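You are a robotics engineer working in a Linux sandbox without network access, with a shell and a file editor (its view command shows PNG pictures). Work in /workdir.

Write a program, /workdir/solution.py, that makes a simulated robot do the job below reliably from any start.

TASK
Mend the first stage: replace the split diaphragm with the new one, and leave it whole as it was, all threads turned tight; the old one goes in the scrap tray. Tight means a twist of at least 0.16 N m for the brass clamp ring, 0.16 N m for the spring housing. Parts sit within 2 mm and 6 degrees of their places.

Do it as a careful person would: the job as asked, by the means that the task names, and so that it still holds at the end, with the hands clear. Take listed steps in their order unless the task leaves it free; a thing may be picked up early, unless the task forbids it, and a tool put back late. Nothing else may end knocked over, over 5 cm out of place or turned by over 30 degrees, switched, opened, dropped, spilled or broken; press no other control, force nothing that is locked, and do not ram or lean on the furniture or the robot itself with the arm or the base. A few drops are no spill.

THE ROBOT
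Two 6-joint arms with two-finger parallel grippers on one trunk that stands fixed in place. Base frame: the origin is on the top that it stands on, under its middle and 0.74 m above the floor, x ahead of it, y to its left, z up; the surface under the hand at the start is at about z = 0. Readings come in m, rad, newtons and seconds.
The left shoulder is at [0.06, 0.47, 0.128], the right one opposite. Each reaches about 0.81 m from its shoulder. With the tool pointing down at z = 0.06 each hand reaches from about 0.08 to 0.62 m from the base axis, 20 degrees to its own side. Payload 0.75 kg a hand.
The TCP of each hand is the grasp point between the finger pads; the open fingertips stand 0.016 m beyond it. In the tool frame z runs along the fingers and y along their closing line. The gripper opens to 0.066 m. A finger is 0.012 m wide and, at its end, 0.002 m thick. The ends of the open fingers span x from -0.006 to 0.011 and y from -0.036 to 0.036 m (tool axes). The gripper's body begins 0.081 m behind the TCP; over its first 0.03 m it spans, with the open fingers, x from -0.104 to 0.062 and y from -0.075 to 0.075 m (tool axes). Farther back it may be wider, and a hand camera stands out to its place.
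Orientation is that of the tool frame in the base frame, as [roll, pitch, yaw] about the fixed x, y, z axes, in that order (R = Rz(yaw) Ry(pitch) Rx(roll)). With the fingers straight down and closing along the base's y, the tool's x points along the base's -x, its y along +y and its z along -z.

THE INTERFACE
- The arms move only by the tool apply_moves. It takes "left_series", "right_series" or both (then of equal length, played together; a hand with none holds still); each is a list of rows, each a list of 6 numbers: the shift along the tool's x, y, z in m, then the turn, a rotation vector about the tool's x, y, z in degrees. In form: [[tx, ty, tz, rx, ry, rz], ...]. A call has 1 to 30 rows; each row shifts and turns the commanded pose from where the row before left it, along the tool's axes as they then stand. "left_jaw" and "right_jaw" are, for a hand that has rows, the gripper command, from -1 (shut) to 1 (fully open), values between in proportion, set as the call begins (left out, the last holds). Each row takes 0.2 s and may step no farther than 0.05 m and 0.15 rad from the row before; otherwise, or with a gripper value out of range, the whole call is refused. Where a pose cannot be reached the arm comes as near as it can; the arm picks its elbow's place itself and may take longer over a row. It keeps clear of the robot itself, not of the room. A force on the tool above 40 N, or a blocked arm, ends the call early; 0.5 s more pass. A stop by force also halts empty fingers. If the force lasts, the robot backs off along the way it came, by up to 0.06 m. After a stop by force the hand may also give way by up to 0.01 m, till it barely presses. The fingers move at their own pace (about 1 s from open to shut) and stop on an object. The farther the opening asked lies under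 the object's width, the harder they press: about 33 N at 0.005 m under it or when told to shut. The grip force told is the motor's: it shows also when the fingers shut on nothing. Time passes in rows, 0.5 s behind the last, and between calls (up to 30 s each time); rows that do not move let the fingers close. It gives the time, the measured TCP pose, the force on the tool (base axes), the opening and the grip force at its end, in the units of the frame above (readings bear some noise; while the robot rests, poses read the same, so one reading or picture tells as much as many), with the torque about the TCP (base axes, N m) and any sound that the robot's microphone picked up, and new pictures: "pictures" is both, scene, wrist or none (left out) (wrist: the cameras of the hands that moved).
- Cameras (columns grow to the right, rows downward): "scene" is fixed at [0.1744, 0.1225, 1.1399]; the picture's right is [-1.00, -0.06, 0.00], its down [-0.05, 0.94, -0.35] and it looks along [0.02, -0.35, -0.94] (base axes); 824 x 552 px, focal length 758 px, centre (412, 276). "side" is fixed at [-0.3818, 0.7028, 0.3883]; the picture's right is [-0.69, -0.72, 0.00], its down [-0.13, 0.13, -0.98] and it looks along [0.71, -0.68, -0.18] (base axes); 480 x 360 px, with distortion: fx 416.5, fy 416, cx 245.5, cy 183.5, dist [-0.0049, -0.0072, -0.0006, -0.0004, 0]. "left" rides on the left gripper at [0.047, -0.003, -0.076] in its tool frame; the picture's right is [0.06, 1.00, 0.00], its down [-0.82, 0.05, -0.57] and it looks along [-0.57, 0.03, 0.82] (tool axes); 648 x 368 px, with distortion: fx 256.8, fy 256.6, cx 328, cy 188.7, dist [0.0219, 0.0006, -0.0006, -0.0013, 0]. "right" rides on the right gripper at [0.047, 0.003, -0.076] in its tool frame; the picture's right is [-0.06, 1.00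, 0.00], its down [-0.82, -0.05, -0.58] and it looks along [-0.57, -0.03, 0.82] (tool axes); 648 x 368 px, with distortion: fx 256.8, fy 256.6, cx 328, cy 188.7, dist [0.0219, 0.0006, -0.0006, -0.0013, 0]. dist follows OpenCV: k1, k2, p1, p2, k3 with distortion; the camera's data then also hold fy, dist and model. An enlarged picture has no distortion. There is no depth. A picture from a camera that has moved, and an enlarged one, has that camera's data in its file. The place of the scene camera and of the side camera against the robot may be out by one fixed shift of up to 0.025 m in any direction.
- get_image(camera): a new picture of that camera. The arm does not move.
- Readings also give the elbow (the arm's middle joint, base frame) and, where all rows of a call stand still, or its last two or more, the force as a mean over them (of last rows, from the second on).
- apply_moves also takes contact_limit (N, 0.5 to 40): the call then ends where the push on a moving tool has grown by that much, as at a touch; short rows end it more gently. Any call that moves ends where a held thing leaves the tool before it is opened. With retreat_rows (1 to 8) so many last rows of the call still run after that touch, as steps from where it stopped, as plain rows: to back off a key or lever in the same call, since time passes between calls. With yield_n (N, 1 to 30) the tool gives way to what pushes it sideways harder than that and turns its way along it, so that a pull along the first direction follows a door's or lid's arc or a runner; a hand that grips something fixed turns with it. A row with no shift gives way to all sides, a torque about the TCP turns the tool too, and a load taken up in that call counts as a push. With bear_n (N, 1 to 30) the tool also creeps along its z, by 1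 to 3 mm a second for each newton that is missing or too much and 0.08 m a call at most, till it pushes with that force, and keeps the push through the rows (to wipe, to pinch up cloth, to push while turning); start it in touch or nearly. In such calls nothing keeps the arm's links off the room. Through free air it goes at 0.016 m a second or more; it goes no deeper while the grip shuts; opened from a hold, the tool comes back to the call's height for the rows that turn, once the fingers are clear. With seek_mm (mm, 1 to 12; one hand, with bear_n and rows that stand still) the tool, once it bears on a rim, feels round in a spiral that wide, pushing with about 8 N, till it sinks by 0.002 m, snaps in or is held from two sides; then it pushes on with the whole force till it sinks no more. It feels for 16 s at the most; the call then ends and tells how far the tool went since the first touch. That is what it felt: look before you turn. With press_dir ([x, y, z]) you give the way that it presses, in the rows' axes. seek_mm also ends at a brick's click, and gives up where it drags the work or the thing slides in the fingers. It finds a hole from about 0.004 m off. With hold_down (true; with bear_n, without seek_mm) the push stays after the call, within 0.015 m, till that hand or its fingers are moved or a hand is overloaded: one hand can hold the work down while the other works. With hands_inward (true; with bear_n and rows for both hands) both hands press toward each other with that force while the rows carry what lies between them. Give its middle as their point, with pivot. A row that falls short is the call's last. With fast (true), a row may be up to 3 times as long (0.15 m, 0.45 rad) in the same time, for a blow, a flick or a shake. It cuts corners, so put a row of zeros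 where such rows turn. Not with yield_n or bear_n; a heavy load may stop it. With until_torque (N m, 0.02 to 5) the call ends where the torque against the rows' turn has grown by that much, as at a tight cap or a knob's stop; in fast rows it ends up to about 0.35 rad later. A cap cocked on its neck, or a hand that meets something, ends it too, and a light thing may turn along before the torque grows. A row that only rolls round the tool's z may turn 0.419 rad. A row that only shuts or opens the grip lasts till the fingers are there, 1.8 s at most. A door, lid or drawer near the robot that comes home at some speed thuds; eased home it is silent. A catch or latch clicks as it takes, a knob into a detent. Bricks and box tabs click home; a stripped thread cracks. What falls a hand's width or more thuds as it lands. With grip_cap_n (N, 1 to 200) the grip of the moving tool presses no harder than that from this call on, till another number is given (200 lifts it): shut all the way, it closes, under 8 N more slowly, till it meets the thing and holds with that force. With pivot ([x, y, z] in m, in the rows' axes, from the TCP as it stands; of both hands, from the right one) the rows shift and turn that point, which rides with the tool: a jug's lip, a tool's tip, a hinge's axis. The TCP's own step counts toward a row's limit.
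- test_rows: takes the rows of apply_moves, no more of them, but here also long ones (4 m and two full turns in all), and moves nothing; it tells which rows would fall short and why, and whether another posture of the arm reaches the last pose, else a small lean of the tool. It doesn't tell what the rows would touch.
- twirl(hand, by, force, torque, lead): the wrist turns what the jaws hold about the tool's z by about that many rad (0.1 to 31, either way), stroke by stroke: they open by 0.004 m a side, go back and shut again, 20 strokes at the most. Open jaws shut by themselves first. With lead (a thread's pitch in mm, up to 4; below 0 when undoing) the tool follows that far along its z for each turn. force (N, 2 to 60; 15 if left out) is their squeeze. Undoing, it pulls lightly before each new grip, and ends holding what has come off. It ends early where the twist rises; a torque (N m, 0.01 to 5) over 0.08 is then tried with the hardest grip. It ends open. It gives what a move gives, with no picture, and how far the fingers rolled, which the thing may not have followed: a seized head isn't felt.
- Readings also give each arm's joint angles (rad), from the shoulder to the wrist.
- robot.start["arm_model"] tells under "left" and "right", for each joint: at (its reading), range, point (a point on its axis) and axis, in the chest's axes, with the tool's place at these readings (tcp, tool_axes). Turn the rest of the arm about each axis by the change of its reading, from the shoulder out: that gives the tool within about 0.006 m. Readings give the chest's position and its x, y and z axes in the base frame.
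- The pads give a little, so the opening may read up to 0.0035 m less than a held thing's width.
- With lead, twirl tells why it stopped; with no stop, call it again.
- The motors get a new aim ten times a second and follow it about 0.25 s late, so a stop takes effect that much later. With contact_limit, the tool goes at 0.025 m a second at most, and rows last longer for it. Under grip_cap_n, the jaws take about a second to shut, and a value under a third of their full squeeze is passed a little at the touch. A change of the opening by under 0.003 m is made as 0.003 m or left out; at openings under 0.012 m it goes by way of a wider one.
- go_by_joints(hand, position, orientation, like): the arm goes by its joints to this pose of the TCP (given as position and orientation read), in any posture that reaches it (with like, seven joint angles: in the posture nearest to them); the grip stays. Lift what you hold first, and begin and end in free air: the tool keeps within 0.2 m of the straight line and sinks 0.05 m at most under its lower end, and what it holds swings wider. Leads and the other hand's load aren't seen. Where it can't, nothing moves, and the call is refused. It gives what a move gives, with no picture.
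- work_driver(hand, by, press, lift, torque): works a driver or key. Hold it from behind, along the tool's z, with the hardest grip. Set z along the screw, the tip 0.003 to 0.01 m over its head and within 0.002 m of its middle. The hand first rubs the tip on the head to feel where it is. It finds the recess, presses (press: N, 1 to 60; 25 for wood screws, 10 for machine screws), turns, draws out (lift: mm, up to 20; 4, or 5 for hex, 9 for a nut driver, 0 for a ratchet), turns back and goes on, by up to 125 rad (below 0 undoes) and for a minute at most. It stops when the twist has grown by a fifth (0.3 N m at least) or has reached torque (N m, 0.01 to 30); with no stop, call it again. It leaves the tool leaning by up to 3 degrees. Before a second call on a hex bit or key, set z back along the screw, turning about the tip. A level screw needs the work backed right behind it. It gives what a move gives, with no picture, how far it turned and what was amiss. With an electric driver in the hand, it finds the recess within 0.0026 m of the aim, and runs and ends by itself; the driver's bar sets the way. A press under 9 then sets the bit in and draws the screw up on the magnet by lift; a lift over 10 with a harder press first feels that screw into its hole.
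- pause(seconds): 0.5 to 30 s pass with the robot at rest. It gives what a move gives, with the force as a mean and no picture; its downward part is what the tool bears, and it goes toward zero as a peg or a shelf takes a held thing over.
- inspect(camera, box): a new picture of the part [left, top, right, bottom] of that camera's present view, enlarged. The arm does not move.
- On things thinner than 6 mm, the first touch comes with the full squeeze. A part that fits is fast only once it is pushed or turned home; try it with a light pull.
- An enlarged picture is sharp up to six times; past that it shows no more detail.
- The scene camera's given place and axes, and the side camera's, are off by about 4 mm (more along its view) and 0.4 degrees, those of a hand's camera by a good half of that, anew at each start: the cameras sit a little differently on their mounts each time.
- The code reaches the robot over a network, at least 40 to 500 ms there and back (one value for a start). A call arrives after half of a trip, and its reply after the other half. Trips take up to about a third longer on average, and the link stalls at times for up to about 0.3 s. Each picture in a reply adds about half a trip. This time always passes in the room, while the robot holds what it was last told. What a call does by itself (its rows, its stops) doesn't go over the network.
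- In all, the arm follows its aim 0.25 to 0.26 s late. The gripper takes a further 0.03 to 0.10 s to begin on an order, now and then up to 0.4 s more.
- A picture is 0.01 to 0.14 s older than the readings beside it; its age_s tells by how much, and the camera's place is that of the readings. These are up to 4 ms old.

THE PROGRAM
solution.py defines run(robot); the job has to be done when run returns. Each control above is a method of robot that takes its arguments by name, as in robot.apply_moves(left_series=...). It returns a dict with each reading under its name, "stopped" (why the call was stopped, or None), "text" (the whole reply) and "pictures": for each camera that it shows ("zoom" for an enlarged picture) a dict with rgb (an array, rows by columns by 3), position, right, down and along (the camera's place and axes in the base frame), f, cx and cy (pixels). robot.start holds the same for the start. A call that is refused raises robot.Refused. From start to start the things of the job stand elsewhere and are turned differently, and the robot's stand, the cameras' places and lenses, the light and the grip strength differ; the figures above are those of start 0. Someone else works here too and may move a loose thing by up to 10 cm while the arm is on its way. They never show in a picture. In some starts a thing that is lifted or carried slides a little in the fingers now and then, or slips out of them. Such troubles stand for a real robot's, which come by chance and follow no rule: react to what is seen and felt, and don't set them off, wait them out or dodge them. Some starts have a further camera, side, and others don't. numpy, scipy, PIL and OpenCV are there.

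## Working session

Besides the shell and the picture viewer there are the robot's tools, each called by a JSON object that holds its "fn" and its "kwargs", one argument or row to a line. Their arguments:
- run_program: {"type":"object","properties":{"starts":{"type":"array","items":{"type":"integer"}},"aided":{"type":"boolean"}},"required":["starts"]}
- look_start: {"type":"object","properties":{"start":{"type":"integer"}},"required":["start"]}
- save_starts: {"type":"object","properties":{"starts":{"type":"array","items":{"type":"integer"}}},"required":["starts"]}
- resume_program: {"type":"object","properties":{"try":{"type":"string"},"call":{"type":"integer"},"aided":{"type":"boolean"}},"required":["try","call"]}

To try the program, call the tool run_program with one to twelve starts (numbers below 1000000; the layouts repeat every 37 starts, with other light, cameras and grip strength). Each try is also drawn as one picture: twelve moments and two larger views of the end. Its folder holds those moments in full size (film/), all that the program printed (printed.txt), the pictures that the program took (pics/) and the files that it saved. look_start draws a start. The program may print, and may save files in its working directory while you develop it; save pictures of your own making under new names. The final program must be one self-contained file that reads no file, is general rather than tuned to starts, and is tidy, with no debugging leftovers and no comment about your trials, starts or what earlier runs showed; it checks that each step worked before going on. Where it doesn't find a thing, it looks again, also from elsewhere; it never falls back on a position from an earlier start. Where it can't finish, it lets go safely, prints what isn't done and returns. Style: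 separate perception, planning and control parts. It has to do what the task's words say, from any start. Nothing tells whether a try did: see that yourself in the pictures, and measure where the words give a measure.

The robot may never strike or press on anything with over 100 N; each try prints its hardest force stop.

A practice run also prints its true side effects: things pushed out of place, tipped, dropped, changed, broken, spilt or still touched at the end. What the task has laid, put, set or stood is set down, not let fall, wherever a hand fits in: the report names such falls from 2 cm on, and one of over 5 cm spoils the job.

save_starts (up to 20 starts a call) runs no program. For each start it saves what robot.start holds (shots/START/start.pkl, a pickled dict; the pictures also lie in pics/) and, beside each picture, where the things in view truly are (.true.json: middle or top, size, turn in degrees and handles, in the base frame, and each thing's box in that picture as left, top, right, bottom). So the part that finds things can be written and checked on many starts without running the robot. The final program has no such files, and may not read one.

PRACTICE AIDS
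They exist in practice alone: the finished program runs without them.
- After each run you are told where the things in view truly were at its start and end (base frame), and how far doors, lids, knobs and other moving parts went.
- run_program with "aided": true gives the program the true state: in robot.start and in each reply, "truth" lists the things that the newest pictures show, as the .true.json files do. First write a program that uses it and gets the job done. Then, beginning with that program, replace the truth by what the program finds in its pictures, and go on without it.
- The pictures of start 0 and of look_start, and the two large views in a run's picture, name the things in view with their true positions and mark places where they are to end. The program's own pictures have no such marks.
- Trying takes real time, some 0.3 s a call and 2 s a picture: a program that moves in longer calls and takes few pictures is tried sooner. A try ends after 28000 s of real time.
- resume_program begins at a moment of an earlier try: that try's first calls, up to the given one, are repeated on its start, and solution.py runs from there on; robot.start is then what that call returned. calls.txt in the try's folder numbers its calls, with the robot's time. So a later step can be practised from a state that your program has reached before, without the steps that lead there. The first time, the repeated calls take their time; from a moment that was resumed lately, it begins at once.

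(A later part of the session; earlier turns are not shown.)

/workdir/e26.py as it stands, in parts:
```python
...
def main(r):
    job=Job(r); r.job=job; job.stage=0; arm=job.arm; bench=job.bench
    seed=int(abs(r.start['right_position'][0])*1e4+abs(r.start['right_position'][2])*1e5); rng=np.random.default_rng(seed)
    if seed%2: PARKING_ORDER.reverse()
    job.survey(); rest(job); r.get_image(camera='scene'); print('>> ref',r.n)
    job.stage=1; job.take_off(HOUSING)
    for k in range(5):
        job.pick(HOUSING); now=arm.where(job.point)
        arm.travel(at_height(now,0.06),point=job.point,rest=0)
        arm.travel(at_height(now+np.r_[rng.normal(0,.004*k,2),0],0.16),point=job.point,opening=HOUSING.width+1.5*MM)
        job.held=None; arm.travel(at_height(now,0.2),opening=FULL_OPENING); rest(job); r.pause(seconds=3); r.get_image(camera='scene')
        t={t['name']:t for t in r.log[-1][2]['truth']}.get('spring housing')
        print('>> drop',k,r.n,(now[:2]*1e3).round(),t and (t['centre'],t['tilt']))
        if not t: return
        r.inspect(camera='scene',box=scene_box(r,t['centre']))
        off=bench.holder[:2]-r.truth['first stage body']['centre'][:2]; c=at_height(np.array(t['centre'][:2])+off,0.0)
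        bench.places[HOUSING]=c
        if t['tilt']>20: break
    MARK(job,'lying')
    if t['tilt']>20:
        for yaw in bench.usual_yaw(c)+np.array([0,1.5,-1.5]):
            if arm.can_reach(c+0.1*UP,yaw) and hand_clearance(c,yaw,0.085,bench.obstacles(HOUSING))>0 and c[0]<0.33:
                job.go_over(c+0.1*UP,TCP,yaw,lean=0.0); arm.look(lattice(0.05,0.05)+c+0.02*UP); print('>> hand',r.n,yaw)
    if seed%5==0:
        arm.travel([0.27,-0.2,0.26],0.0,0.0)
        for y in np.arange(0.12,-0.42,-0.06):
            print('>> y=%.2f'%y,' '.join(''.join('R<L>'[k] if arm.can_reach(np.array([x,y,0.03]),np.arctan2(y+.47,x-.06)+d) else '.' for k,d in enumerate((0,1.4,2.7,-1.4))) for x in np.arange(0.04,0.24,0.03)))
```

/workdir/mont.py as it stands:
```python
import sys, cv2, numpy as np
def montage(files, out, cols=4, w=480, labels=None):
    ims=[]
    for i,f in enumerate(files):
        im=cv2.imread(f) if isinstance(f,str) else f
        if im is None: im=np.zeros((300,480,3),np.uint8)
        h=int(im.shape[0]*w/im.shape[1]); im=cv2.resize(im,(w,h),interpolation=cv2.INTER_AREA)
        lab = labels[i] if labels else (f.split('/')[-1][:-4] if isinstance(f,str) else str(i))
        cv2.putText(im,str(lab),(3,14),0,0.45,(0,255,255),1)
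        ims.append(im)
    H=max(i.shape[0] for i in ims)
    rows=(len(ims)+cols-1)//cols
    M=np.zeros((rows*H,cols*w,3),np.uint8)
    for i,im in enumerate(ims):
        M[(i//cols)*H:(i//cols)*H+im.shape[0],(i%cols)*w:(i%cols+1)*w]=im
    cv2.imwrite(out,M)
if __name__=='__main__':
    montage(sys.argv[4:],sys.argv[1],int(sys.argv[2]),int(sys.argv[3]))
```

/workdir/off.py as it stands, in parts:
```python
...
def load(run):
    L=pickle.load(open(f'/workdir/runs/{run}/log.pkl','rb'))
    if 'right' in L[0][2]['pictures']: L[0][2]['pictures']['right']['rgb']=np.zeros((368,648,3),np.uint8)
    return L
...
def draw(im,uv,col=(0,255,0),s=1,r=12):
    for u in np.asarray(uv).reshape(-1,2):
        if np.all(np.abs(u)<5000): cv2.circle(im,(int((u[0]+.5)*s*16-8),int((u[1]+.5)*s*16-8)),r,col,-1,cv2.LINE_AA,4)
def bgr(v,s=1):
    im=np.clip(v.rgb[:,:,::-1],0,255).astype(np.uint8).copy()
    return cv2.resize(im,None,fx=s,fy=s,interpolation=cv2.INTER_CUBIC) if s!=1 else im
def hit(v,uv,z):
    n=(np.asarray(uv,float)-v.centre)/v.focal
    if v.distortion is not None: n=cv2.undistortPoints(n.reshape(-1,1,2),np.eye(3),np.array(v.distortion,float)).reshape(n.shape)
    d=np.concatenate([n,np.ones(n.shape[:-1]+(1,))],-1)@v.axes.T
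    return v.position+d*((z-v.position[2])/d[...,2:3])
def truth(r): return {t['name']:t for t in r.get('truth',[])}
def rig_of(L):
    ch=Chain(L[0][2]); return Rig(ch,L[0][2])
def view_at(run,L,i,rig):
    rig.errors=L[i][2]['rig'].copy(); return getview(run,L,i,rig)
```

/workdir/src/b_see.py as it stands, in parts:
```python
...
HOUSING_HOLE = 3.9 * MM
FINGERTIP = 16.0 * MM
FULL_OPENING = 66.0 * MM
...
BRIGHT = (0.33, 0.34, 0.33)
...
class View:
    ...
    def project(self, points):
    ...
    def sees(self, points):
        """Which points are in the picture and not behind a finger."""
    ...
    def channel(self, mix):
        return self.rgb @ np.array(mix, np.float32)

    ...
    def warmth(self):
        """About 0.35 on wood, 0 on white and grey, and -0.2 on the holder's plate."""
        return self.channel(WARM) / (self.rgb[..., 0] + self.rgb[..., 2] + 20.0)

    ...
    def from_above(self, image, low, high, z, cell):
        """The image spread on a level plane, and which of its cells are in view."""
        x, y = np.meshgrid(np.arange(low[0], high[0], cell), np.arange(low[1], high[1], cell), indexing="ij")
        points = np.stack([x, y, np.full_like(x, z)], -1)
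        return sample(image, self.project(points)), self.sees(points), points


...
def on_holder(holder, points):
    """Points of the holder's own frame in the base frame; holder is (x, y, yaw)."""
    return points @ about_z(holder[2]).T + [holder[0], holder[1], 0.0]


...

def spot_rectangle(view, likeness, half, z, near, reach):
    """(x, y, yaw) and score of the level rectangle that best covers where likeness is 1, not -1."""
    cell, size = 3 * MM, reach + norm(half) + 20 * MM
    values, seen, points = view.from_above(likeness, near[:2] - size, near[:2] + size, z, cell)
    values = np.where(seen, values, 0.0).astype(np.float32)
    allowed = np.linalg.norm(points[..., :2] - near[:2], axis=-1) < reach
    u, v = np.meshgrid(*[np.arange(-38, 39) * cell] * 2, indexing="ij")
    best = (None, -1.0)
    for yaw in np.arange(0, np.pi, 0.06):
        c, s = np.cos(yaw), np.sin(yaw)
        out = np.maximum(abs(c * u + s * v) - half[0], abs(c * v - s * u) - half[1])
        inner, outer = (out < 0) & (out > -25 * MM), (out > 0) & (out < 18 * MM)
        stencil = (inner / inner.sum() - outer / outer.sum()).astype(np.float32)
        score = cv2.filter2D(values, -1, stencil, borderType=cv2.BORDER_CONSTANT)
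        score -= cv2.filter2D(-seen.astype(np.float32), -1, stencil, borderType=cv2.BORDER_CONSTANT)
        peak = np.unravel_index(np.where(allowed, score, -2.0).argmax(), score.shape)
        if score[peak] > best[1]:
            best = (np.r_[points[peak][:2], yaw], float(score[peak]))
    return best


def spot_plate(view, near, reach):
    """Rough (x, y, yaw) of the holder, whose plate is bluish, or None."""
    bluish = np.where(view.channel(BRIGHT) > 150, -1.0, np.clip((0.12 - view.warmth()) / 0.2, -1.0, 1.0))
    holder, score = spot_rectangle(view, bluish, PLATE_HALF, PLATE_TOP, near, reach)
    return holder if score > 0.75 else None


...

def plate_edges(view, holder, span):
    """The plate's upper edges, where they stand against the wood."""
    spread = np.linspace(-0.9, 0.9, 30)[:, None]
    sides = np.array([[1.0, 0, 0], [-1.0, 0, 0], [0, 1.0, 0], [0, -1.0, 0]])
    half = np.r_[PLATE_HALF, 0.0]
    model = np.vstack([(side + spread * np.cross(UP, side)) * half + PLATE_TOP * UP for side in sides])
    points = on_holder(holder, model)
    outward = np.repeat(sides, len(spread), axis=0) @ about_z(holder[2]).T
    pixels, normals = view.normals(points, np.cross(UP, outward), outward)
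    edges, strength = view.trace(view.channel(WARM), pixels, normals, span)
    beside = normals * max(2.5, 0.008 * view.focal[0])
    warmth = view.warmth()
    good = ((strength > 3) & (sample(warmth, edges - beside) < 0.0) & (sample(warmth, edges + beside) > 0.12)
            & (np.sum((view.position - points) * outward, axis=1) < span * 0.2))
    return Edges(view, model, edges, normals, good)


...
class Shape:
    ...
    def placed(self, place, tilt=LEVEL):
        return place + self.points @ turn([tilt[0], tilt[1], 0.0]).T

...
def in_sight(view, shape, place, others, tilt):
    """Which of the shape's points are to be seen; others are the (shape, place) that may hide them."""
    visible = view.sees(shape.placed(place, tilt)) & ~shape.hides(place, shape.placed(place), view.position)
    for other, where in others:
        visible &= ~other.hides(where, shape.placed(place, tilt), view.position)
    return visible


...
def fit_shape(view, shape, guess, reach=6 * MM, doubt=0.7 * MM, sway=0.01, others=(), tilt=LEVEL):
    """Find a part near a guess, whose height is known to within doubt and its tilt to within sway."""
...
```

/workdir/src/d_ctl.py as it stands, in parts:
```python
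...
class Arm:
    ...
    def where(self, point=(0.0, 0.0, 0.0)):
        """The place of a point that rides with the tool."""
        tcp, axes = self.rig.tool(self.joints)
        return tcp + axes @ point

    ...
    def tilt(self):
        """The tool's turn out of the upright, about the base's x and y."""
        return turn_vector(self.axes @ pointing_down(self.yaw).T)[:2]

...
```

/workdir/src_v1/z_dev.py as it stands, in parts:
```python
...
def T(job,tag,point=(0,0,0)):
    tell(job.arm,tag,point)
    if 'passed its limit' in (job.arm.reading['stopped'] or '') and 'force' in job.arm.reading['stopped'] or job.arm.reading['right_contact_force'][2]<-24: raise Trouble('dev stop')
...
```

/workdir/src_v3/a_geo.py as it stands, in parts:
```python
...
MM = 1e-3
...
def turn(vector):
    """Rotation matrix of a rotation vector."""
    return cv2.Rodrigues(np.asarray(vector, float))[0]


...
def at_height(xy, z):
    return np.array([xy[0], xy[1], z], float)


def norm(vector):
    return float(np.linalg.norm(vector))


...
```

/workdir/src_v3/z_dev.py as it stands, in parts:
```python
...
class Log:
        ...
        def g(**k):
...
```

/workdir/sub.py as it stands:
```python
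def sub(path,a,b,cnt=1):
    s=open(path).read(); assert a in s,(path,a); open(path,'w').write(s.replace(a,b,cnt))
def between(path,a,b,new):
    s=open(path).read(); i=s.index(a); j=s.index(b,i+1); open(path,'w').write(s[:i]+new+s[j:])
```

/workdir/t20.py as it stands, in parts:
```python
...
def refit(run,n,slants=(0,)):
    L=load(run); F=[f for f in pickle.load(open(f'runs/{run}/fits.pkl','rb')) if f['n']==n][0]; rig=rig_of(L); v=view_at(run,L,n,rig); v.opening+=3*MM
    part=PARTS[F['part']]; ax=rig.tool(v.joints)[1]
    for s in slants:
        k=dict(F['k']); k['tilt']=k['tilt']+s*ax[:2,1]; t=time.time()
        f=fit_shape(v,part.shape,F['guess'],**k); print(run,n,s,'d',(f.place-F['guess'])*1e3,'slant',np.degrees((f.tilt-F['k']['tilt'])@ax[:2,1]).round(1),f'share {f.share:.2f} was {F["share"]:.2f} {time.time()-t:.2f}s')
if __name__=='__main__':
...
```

```bash
cd /workdir && cp -r src src_v4 && python3 - <<'E'
from sub import *
between('src/b_see.py','def spot_rectangle(','def spot_plate(','''def spot_outline(view, likeness, profile, z, near, reach):
    """(x, y, yaw) and score of the level outline that best covers where likeness is 1, not -1.

    The outline's profile holds places along its middle line and its half widths there.
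    """
    along, half = profile
    cell, size = 3 * MM, reach + np.hypot(along[-1], max(half)) + 20 * MM
    values, seen, points = view.from_above(likeness, near[:2] - size, near[:2] + size, z, cell)
    values = np.where(seen, values + 1.0, 0.0).astype(np.float32)
    allowed = np.linalg.norm(points[..., :2] - near[:2], axis=-1) < reach
    x, y = np.meshgrid(*[np.arange(-38, 39) * cell] * 2, indexing="ij")
    best = (None, -1.0)
    for yaw in np.arange(0, 2 * np.pi, 0.06):
        u, v = np.cos(yaw) * x + np.sin(yaw) * y, np.cos(yaw) * y - np.sin(yaw) * x
        out = np.maximum(abs(u) - along[-1], abs(v) - np.interp(u, along, half))
        inner, outer = (out < 0) & (out > -25 * MM), (out > 0) & (out < 18 * MM)
        stencil = (inner / inner.sum() - outer / outer.sum()).astype(np.float32)
        score = cv2.filter2D(values, -1, stencil, borderType=cv2.BORDER_CONSTANT)
        peak = np.unravel_index(np.where(allowed, score, -2.0).argmax(), score.shape)
        if score[peak] > best[1]:
            best = (np.r_[points[peak][:2], yaw], float(score[peak]))
    return best


def spot_rectangle(view, likeness, half, z, near, reach):
    return spot_outline(view, likeness, (half[:1], half[1:]), z, near, reach)


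''')
sub('src/b_see.py','def plate_edges(','''def spot_lying_housing(view, near, reach):
    """(x, y, heading of its narrow end) of the silvery housing where it lies on its side, or None."""
    bright = view.channel(BRIGHT)
    silvery = np.minimum((0.2 - view.warmth()) / 0.08, (bright / np.median(bright) - 0.6) / 0.2)
    pose, score = spot_outline(view, np.clip(silvery, -1.0, 1.0), LYING_PROFILE, LYING_HEIGHT, near, reach)
    return pose if score > 0.9 else None


def plate_edges(''')
sub('src/b_see.py','FINGERTIP = ','''LYING_HEIGHT = 23 * MM   # of the housing's middle when it lies on its side; then its outline from above
LYING_PROFILE = np.array([(0, 26, 35), (22, 13, 13)]) * MM
FINGERTIP = ''')
E
cat > t21.py <<'E'
from off import *
ims=[]
_so=spot_outline
def spot_outline(*a):
    global SC; r=_so(*a); SC=r; return r
def test(run,n,reach=0.15,show=True):
    L=load(run); rig=rig_of(L); v=view_at(run,L,n,rig)
    near=hit(v,np.array(v.rgb.shape[1::-1])*[.5,.4],0.02); t=time.time()
    spot_lying_housing(v,near,reach); pose,score=SC; T=truth(L[n][2]).get('spring housing')
    print(run,n,(pose[:2]*1e3).round(),np.degrees(pose[2]).round(),f'{score:.2f}',T and (T['centre'],T['yaw'],T['tilt']),f'{time.time()-t:.2f}s')
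    im=bgr(v); u=np.linspace(-35,35,20)*MM; r=np.interp(u,*LYING_PROFILE)
    P=on_holder(pose,np.vstack([np.c_[u,r,u*0+LYING_HEIGHT],np.c_[u,-r,u*0+LYING_HEIGHT]])); draw(im,v.project(P),r=30)
    cv2.putText(im,f'{score:.2f}',(10,60),0,1,(0,255,0),2); f=f'/tmp/l_{run}_{n}.png'; cv2.imwrite(f,im); ims.append(f)
for a in sys.argv[1:]:
    run,ns=a.split(':')
    for n in ns.split(','): test(run,int(n))
import subprocess; subprocess.run(['python3','mont.py','/tmp/m.png','4','400']+ims)
E
python3 t21.py 030_start37:447,452,457,462,467,472 027_start10:472,477,482,487,492,497 029_start1:86,90,94 029_start12:84
```

```text
Traceback (most recent call last):
  File "/workdir/t21.py", line 16, in <module>
    for n in ns.split(','): test(run,int(n))
                            ~~~~^^^^^^^^^^^^
  File "/workdir/t21.py", line 9, in test
    spot_lying_housing(v,near,reach); pose,score=SC; T=truth(L[n][2]).get('spring housing')
                                                 ^^
NameError: name 'SC' is not defined
```

View /tmp/m.png

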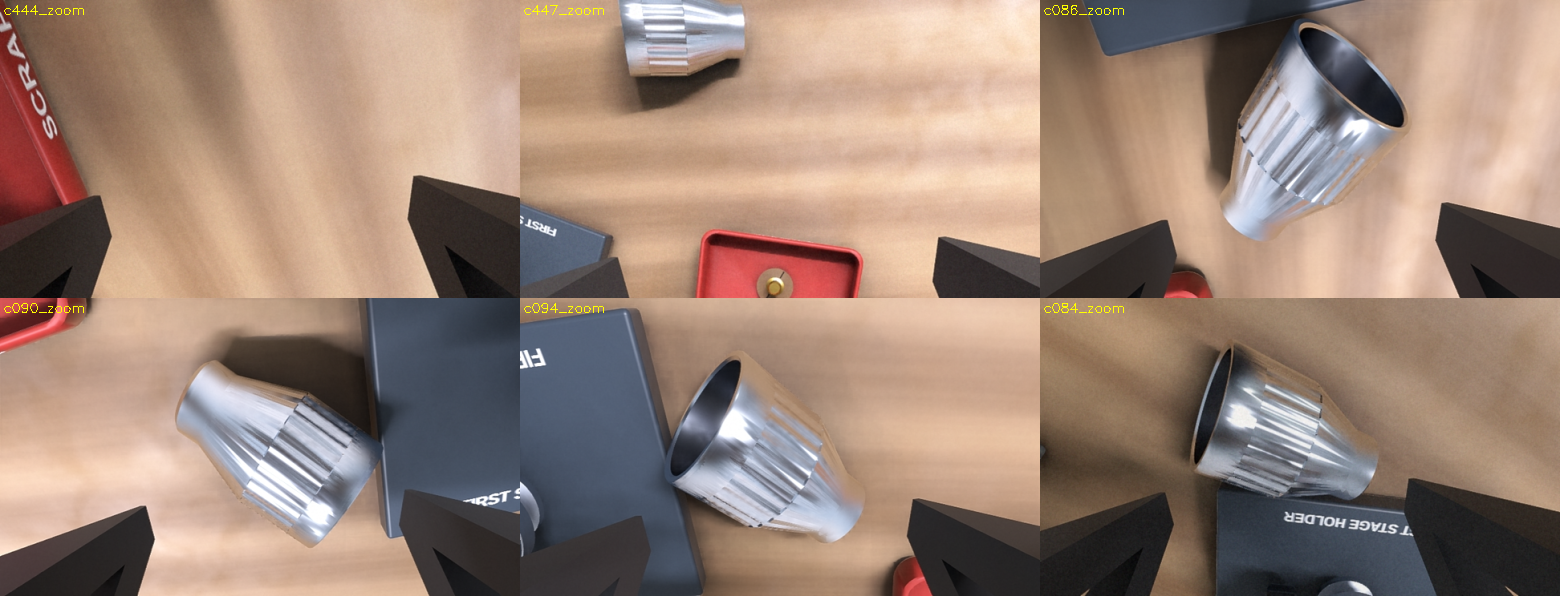

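```bash
cd /workdir && sed -i 's/^from off import \*/exec(open("off.py").read())/' t21.py && python3 t21.py 030_start37:447,452,457,462,467,472 027_start10:472,477,482,487,492,497 029_start1:86,90,94 029_start12:84
```

```text
030_start37 447 [ 133. -160.] 93.0 1.13 ([0.133, -0.16, 0.023], 24.0, 105) 0.16s
030_start37 452 [ 129. -158.] 96.0 1.24 ([0.133, -0.16, 0.023], 24.0, 105) 0.16s
030_start37 457 [384. -86.] 76.0 1.18 ([0.133, -0.16, 0.023], 24.0, 105) 0.17s
030_start37 462 [ 147. -113.] 258.0 0.97 ([0.133, -0.16, 0.023], 24.0, 105) 0.16s
030_start37 467 [ 144. -117.] 258.0 0.99 ([0.133, -0.16, 0.023], 24.0, 105) 0.16s
030_start37 472 [ 389. -165.] 275.0 1.27 ([0.133, -0.16, 0.023], 24.0, 105) 0.16s
027_start10 472 [179.  10.] 258.0 1.00 ([0.055, -0.083, 0.023], 38.0, 105) 0.16s
027_start10 477 [149.  11.] 89.0 1.04 ([0.055, -0.083, 0.023], 38.0, 105) 0.16s
027_start10 482 [ 393. -105.] 182.0 1.04 ([0.055, -0.083, 0.023], 38.0, 105) 0.16s
027_start10 487 [ 197. -101.] 179.0 1.05 ([0.055, -0.083, 0.023], 38.0, 105) 0.16s
027_start10 492 [212. -98.] 175.0 1.04 ([0.055, -0.083, 0.023], 38.0, 105) 0.16s
027_start10 497 [ 401. -146.] 182.0 1.28 ([0.055, -0.083, 0.023], 38.0, 105) 0.17s
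029_start1 86 [ 207. -253.] 120.0 1.19 ([0.273, -0.235, 0.023], -8.0, 104) 0.17s
029_start1 90 [ 296. -163.] 337.0 0.98 ([0.273, -0.235, 0.023], -8.0, 104) 0.15s
029_start1 94 [ 259. -313.] 358.0 0.94 ([0.273, -0.235, 0.023], -8.0, 104) 0.16s
029_start12 84 [ 147. -323.] 227.0 0.92 ([0.206, -0.377, 0.023], -162.0, 105) 0.16s
```

View /tmp/m.png

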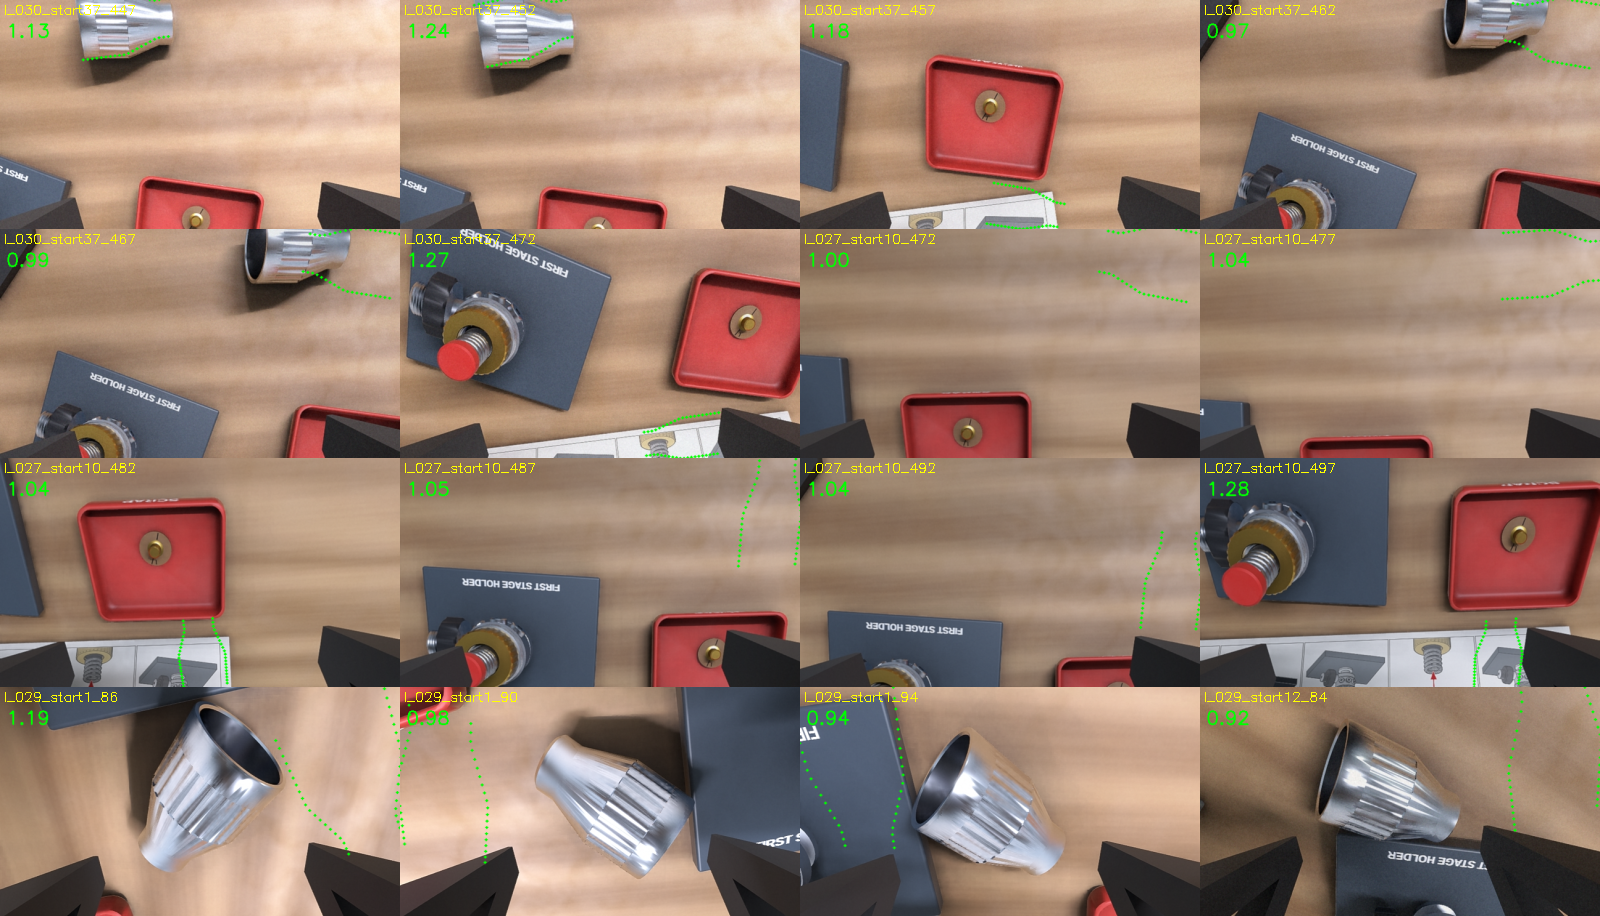

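```bash
cd /workdir && python3 - <<'E'
from sub import *
sub('src/b_see.py','(0.2 - view.warmth()) / 0.08, (bright / np.median(bright) - 0.6) / 0.2)','(0.07 - view.warmth()) / 0.04, (bright / np.median(bright) - 0.65) / 0.1)')
E
python3 t21.py 030_start37:447,452,457,462,467,472 027_start10:472,477,482,487,492,497 029_start1:86,90,94 029_start12:84 && python3 - <<'E'
exec(open('off.py').read())
fs=[]
for run,n in [('030_start37',452),('029_start1',86),('029_start1',90),('029_start1',94),('029_start12',84),('027_start10',472)]:
    L=load(run); v=view_at(run,L,n,rig_of(L)); b=v.channel(BRIGHT)
    a=np.clip(128+v.warmth()*500,0,255); c=np.clip(b/np.median(b)*128,0,255)
    cv2.imwrite(f'/tmp/w{n}.png',cv2.applyColorMap(a.astype(np.uint8),cv2.COLORMAP_JET)); fs.append(f'/tmp/w{n}.png')
import subprocess; subprocess.run(['python3','mont.py','/tmp/m2.png','3','400']+fs)
E
```

```text
030_start37 447 [ 136. -157.] 96.0 1.43 ([0.133, -0.16, 0.023], 24.0, 105) 0.20s
030_start37 452 [ 132. -158.] 86.0 1.66 ([0.133, -0.16, 0.023], 24.0, 105) 0.19s
030_start37 457 [384. -92.] 275.0 1.47 ([0.133, -0.16, 0.023], 24.0, 105) 0.19s
030_start37 462 [ 252. -263.] 234.0 1.25 ([0.133, -0.16, 0.023], 24.0, 105) 0.19s
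030_start37 467 [ 252. -264.] 234.0 1.29 ([0.133, -0.16, 0.023], 24.0, 105) 0.19s
030_start37 472 [ 389. -165.] 272.0 1.33 ([0.133, -0.16, 0.023], 24.0, 105) 0.21s
027_start10 472 [ 245. -248.] 162.0 0.17 ([0.055, -0.083, 0.023], 38.0, 105) 0.20s
027_start10 477 [143.   8.] 100.0 0.14 ([0.055, -0.083, 0.023], 38.0, 105) 0.22s
027_start10 482 [ 405. -114.] 282.0 1.28 ([0.055, -0.083, 0.023], 38.0, 105) 0.19s
027_start10 487 [ 248. -269.] 251.0 1.19 ([0.055, -0.083, 0.023], 38.0, 105) 0.19s
027_start10 492 [ 251. -266.] 244.0 1.02 ([0.055, -0.083, 0.023], 38.0, 105) 0.20s
027_start10 497 [ 401. -146.] 182.0 1.39 ([0.055, -0.083, 0.023], 38.0, 105) 0.21s
029_start1 86 [ 282. -241.] 52.0 1.59 ([0.273, -0.235, 0.023], -8.0, 104) 0.20s
029_start1 90 [ 275. -250.] 48.0 1.70 ([0.273, -0.235, 0.023], -8.0, 104) 0.20s
029_start1 94 [ 286. -244.] 58.0 1.56 ([0.273, -0.235, 0.023], -8.0, 104) 0.21s
029_start12 84 [ 207. -380.] 93.0 1.48 ([0.206, -0.377, 0.023], -162.0, 105) 0.22s
```

View /tmp/m2.png

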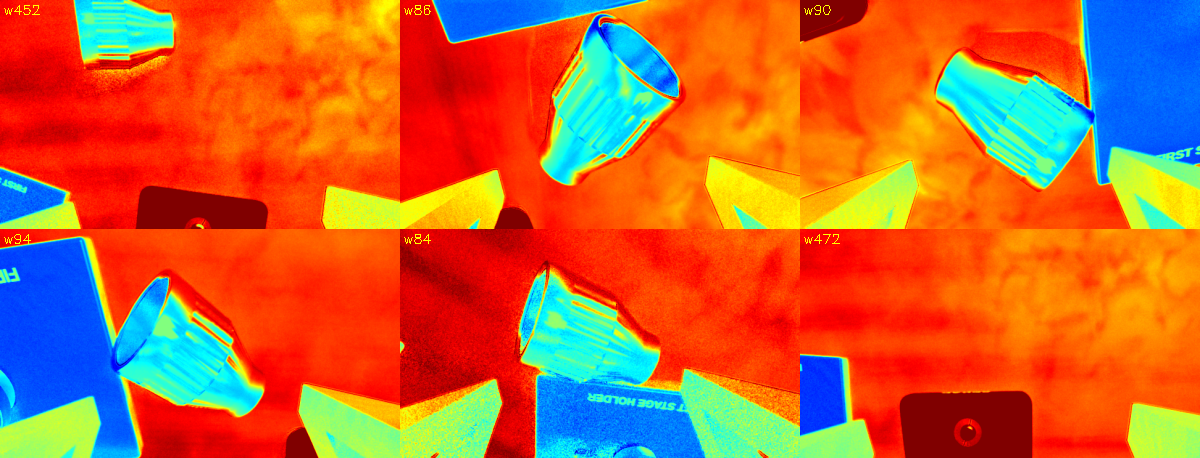

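```bash
cd /workdir && python3 - <<'E'
from sub import *
sub('src/b_see.py','''    visible = view.sees(shape.placed(place, tilt)) & ~shape.hides(place, shape.placed(place), view.position)
''','''    eye = place + (view.position - place) @ turn([tilt[0], tilt[1], 0.0])
    visible = view.sees(shape.placed(place, tilt)) & ~shape.hides(place, shape.placed(place), eye)
''')
E
cat > t22.py <<'E'
exec(open("off.py").read())
class Shape2(Shape):
    def hides(self, place, points, eye):
        share=np.linspace(0.6*MM,0.08,60)[:,None,None,None]; rays=(eye-points); rays/=np.linalg.norm(rays,axis=-1,keepdims=True)
        p=points+share*rays-place; out=np.linalg.norm(p[...,:2],axis=-1); hidden=np.zeros(points.shape[:-1],bool)
        for bore,radius,low,high in self.solids: hidden|=((out>bore)&(out<radius)&(p[...,2]>low)&(p[...,2]<high)).any(axis=0)
        return hidden
S=Shape2([(24,0.5),(21.7,0),(15.1,69.2)],[(0,23.7,0.3,36),(0,19,36,48),(0,14.8,48,69)])
ims=[]
def lying(pose,dh=0):
    h=pose[2]+dh; tilt=1.83*np.array([-np.sin(h),np.cos(h)]); ax=turn(np.r_[tilt,0])[:,2]
    return at_height(pose,LYING_HEIGHT)-35.6*MM*ax,tilt
for run,n,pose in [('029_start1',86,(282,-241,52)),('029_start1',90,(275,-250,48)),('029_start1',94,(286,-244,58)),('029_start12',84,(207,-380,93)),('030_start37',452,(132,-158,86)),('030_start37',447,(136,-157,96))]:
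    L=load(run); v=view_at(run,L,n,rig_of(L)); pose=np.array(pose)*[MM,MM,np.pi/180]; t=time.time()
    fits=[fit_shape(v,S,lying(pose,d)[0],reach=10*MM,doubt=0.9*MM,sway=0.06,tilt=lying(pose,d)[1]) for d in (0,-.12,.12)]; f=max(fits,key=lambda f:f.share)
    ax=turn(np.r_[f.tilt,0])[:,2]
    print(run,n,[round(g.share,2) for g in fits],'mid',((f.place+35.6*MM*ax)*1e3).round(1),'top',((f.place+66*MM*ax)*1e3).round(1),'heading',np.degrees(np.arctan2(ax[1],ax[0])).round(),'tilt',np.degrees(norm(f.tilt)).round(),f'{time.time()-t:.1f}s')
    im=bgr(v); draw(im,v.project(S.placed(f.place,f.tilt)[in_sight(v,S,f.place,(),f.tilt)]),r=22)
    G=Shape2([(24,z) for z in (10,20,30,40)]+[(15,60)],[(0,23.7,0.3,40),(0,14.8,48,69)]); draw(im,v.project(G.placed(f.place,f.tilt)[in_sight(v,G,f.place,(),f.tilt)]),col=(0,0,255),r=18)
    fn=f'/tmp/l_{n}.png'; cv2.imwrite(fn,im); ims.append(fn)
import subprocess; subprocess.run(['python3','mont.py','/tmp/m.png','2','780']+ims[:4])
E
python3 t22.py
```

```text
029_start1 86 [np.float64(0.65), np.float64(0.41), np.float64(0.4)] mid [ 279.8 -246.    24.4] top [ 298.  -222.9   16.7] heading 52.0 tilt 105.0 0.4s
029_start1 90 [np.float64(0.63), np.float64(0.33), np.float64(0.7)] mid [ 280.6 -245.9   24.6] top [ 298.4 -222.4   17.4] heading 53.0 tilt 104.0 0.4s
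029_start1 94 [np.float64(0.34), np.float64(0.61), np.float64(0.28)] mid [ 280.3 -245.    22.1] top [ 298.7 -222.    14.7] heading 52.0 tilt 104.0 0.4s
029_start12 84 [np.float64(0.56), np.float64(0.37), np.float64(0.35)] mid [ 202.9 -383.3   24.3] top [ 202.1 -354.    16.4] heading 92.0 tilt 105.0 0.4s
030_start37 452 [np.float64(0.64), np.float64(0.34), np.float64(0.63)] mid [ 133.  -156.1   24.3] top [ 133.3 -126.4   17.5] heading 89.0 tilt 103.0 0.4s
030_start37 447 [np.float64(0.45), np.float64(0.69), np.float64(0.37)] mid [ 135.5 -155.7   24.3] top [ 135.6 -126.    17.7] heading 90.0 tilt 102.0 0.4s
```

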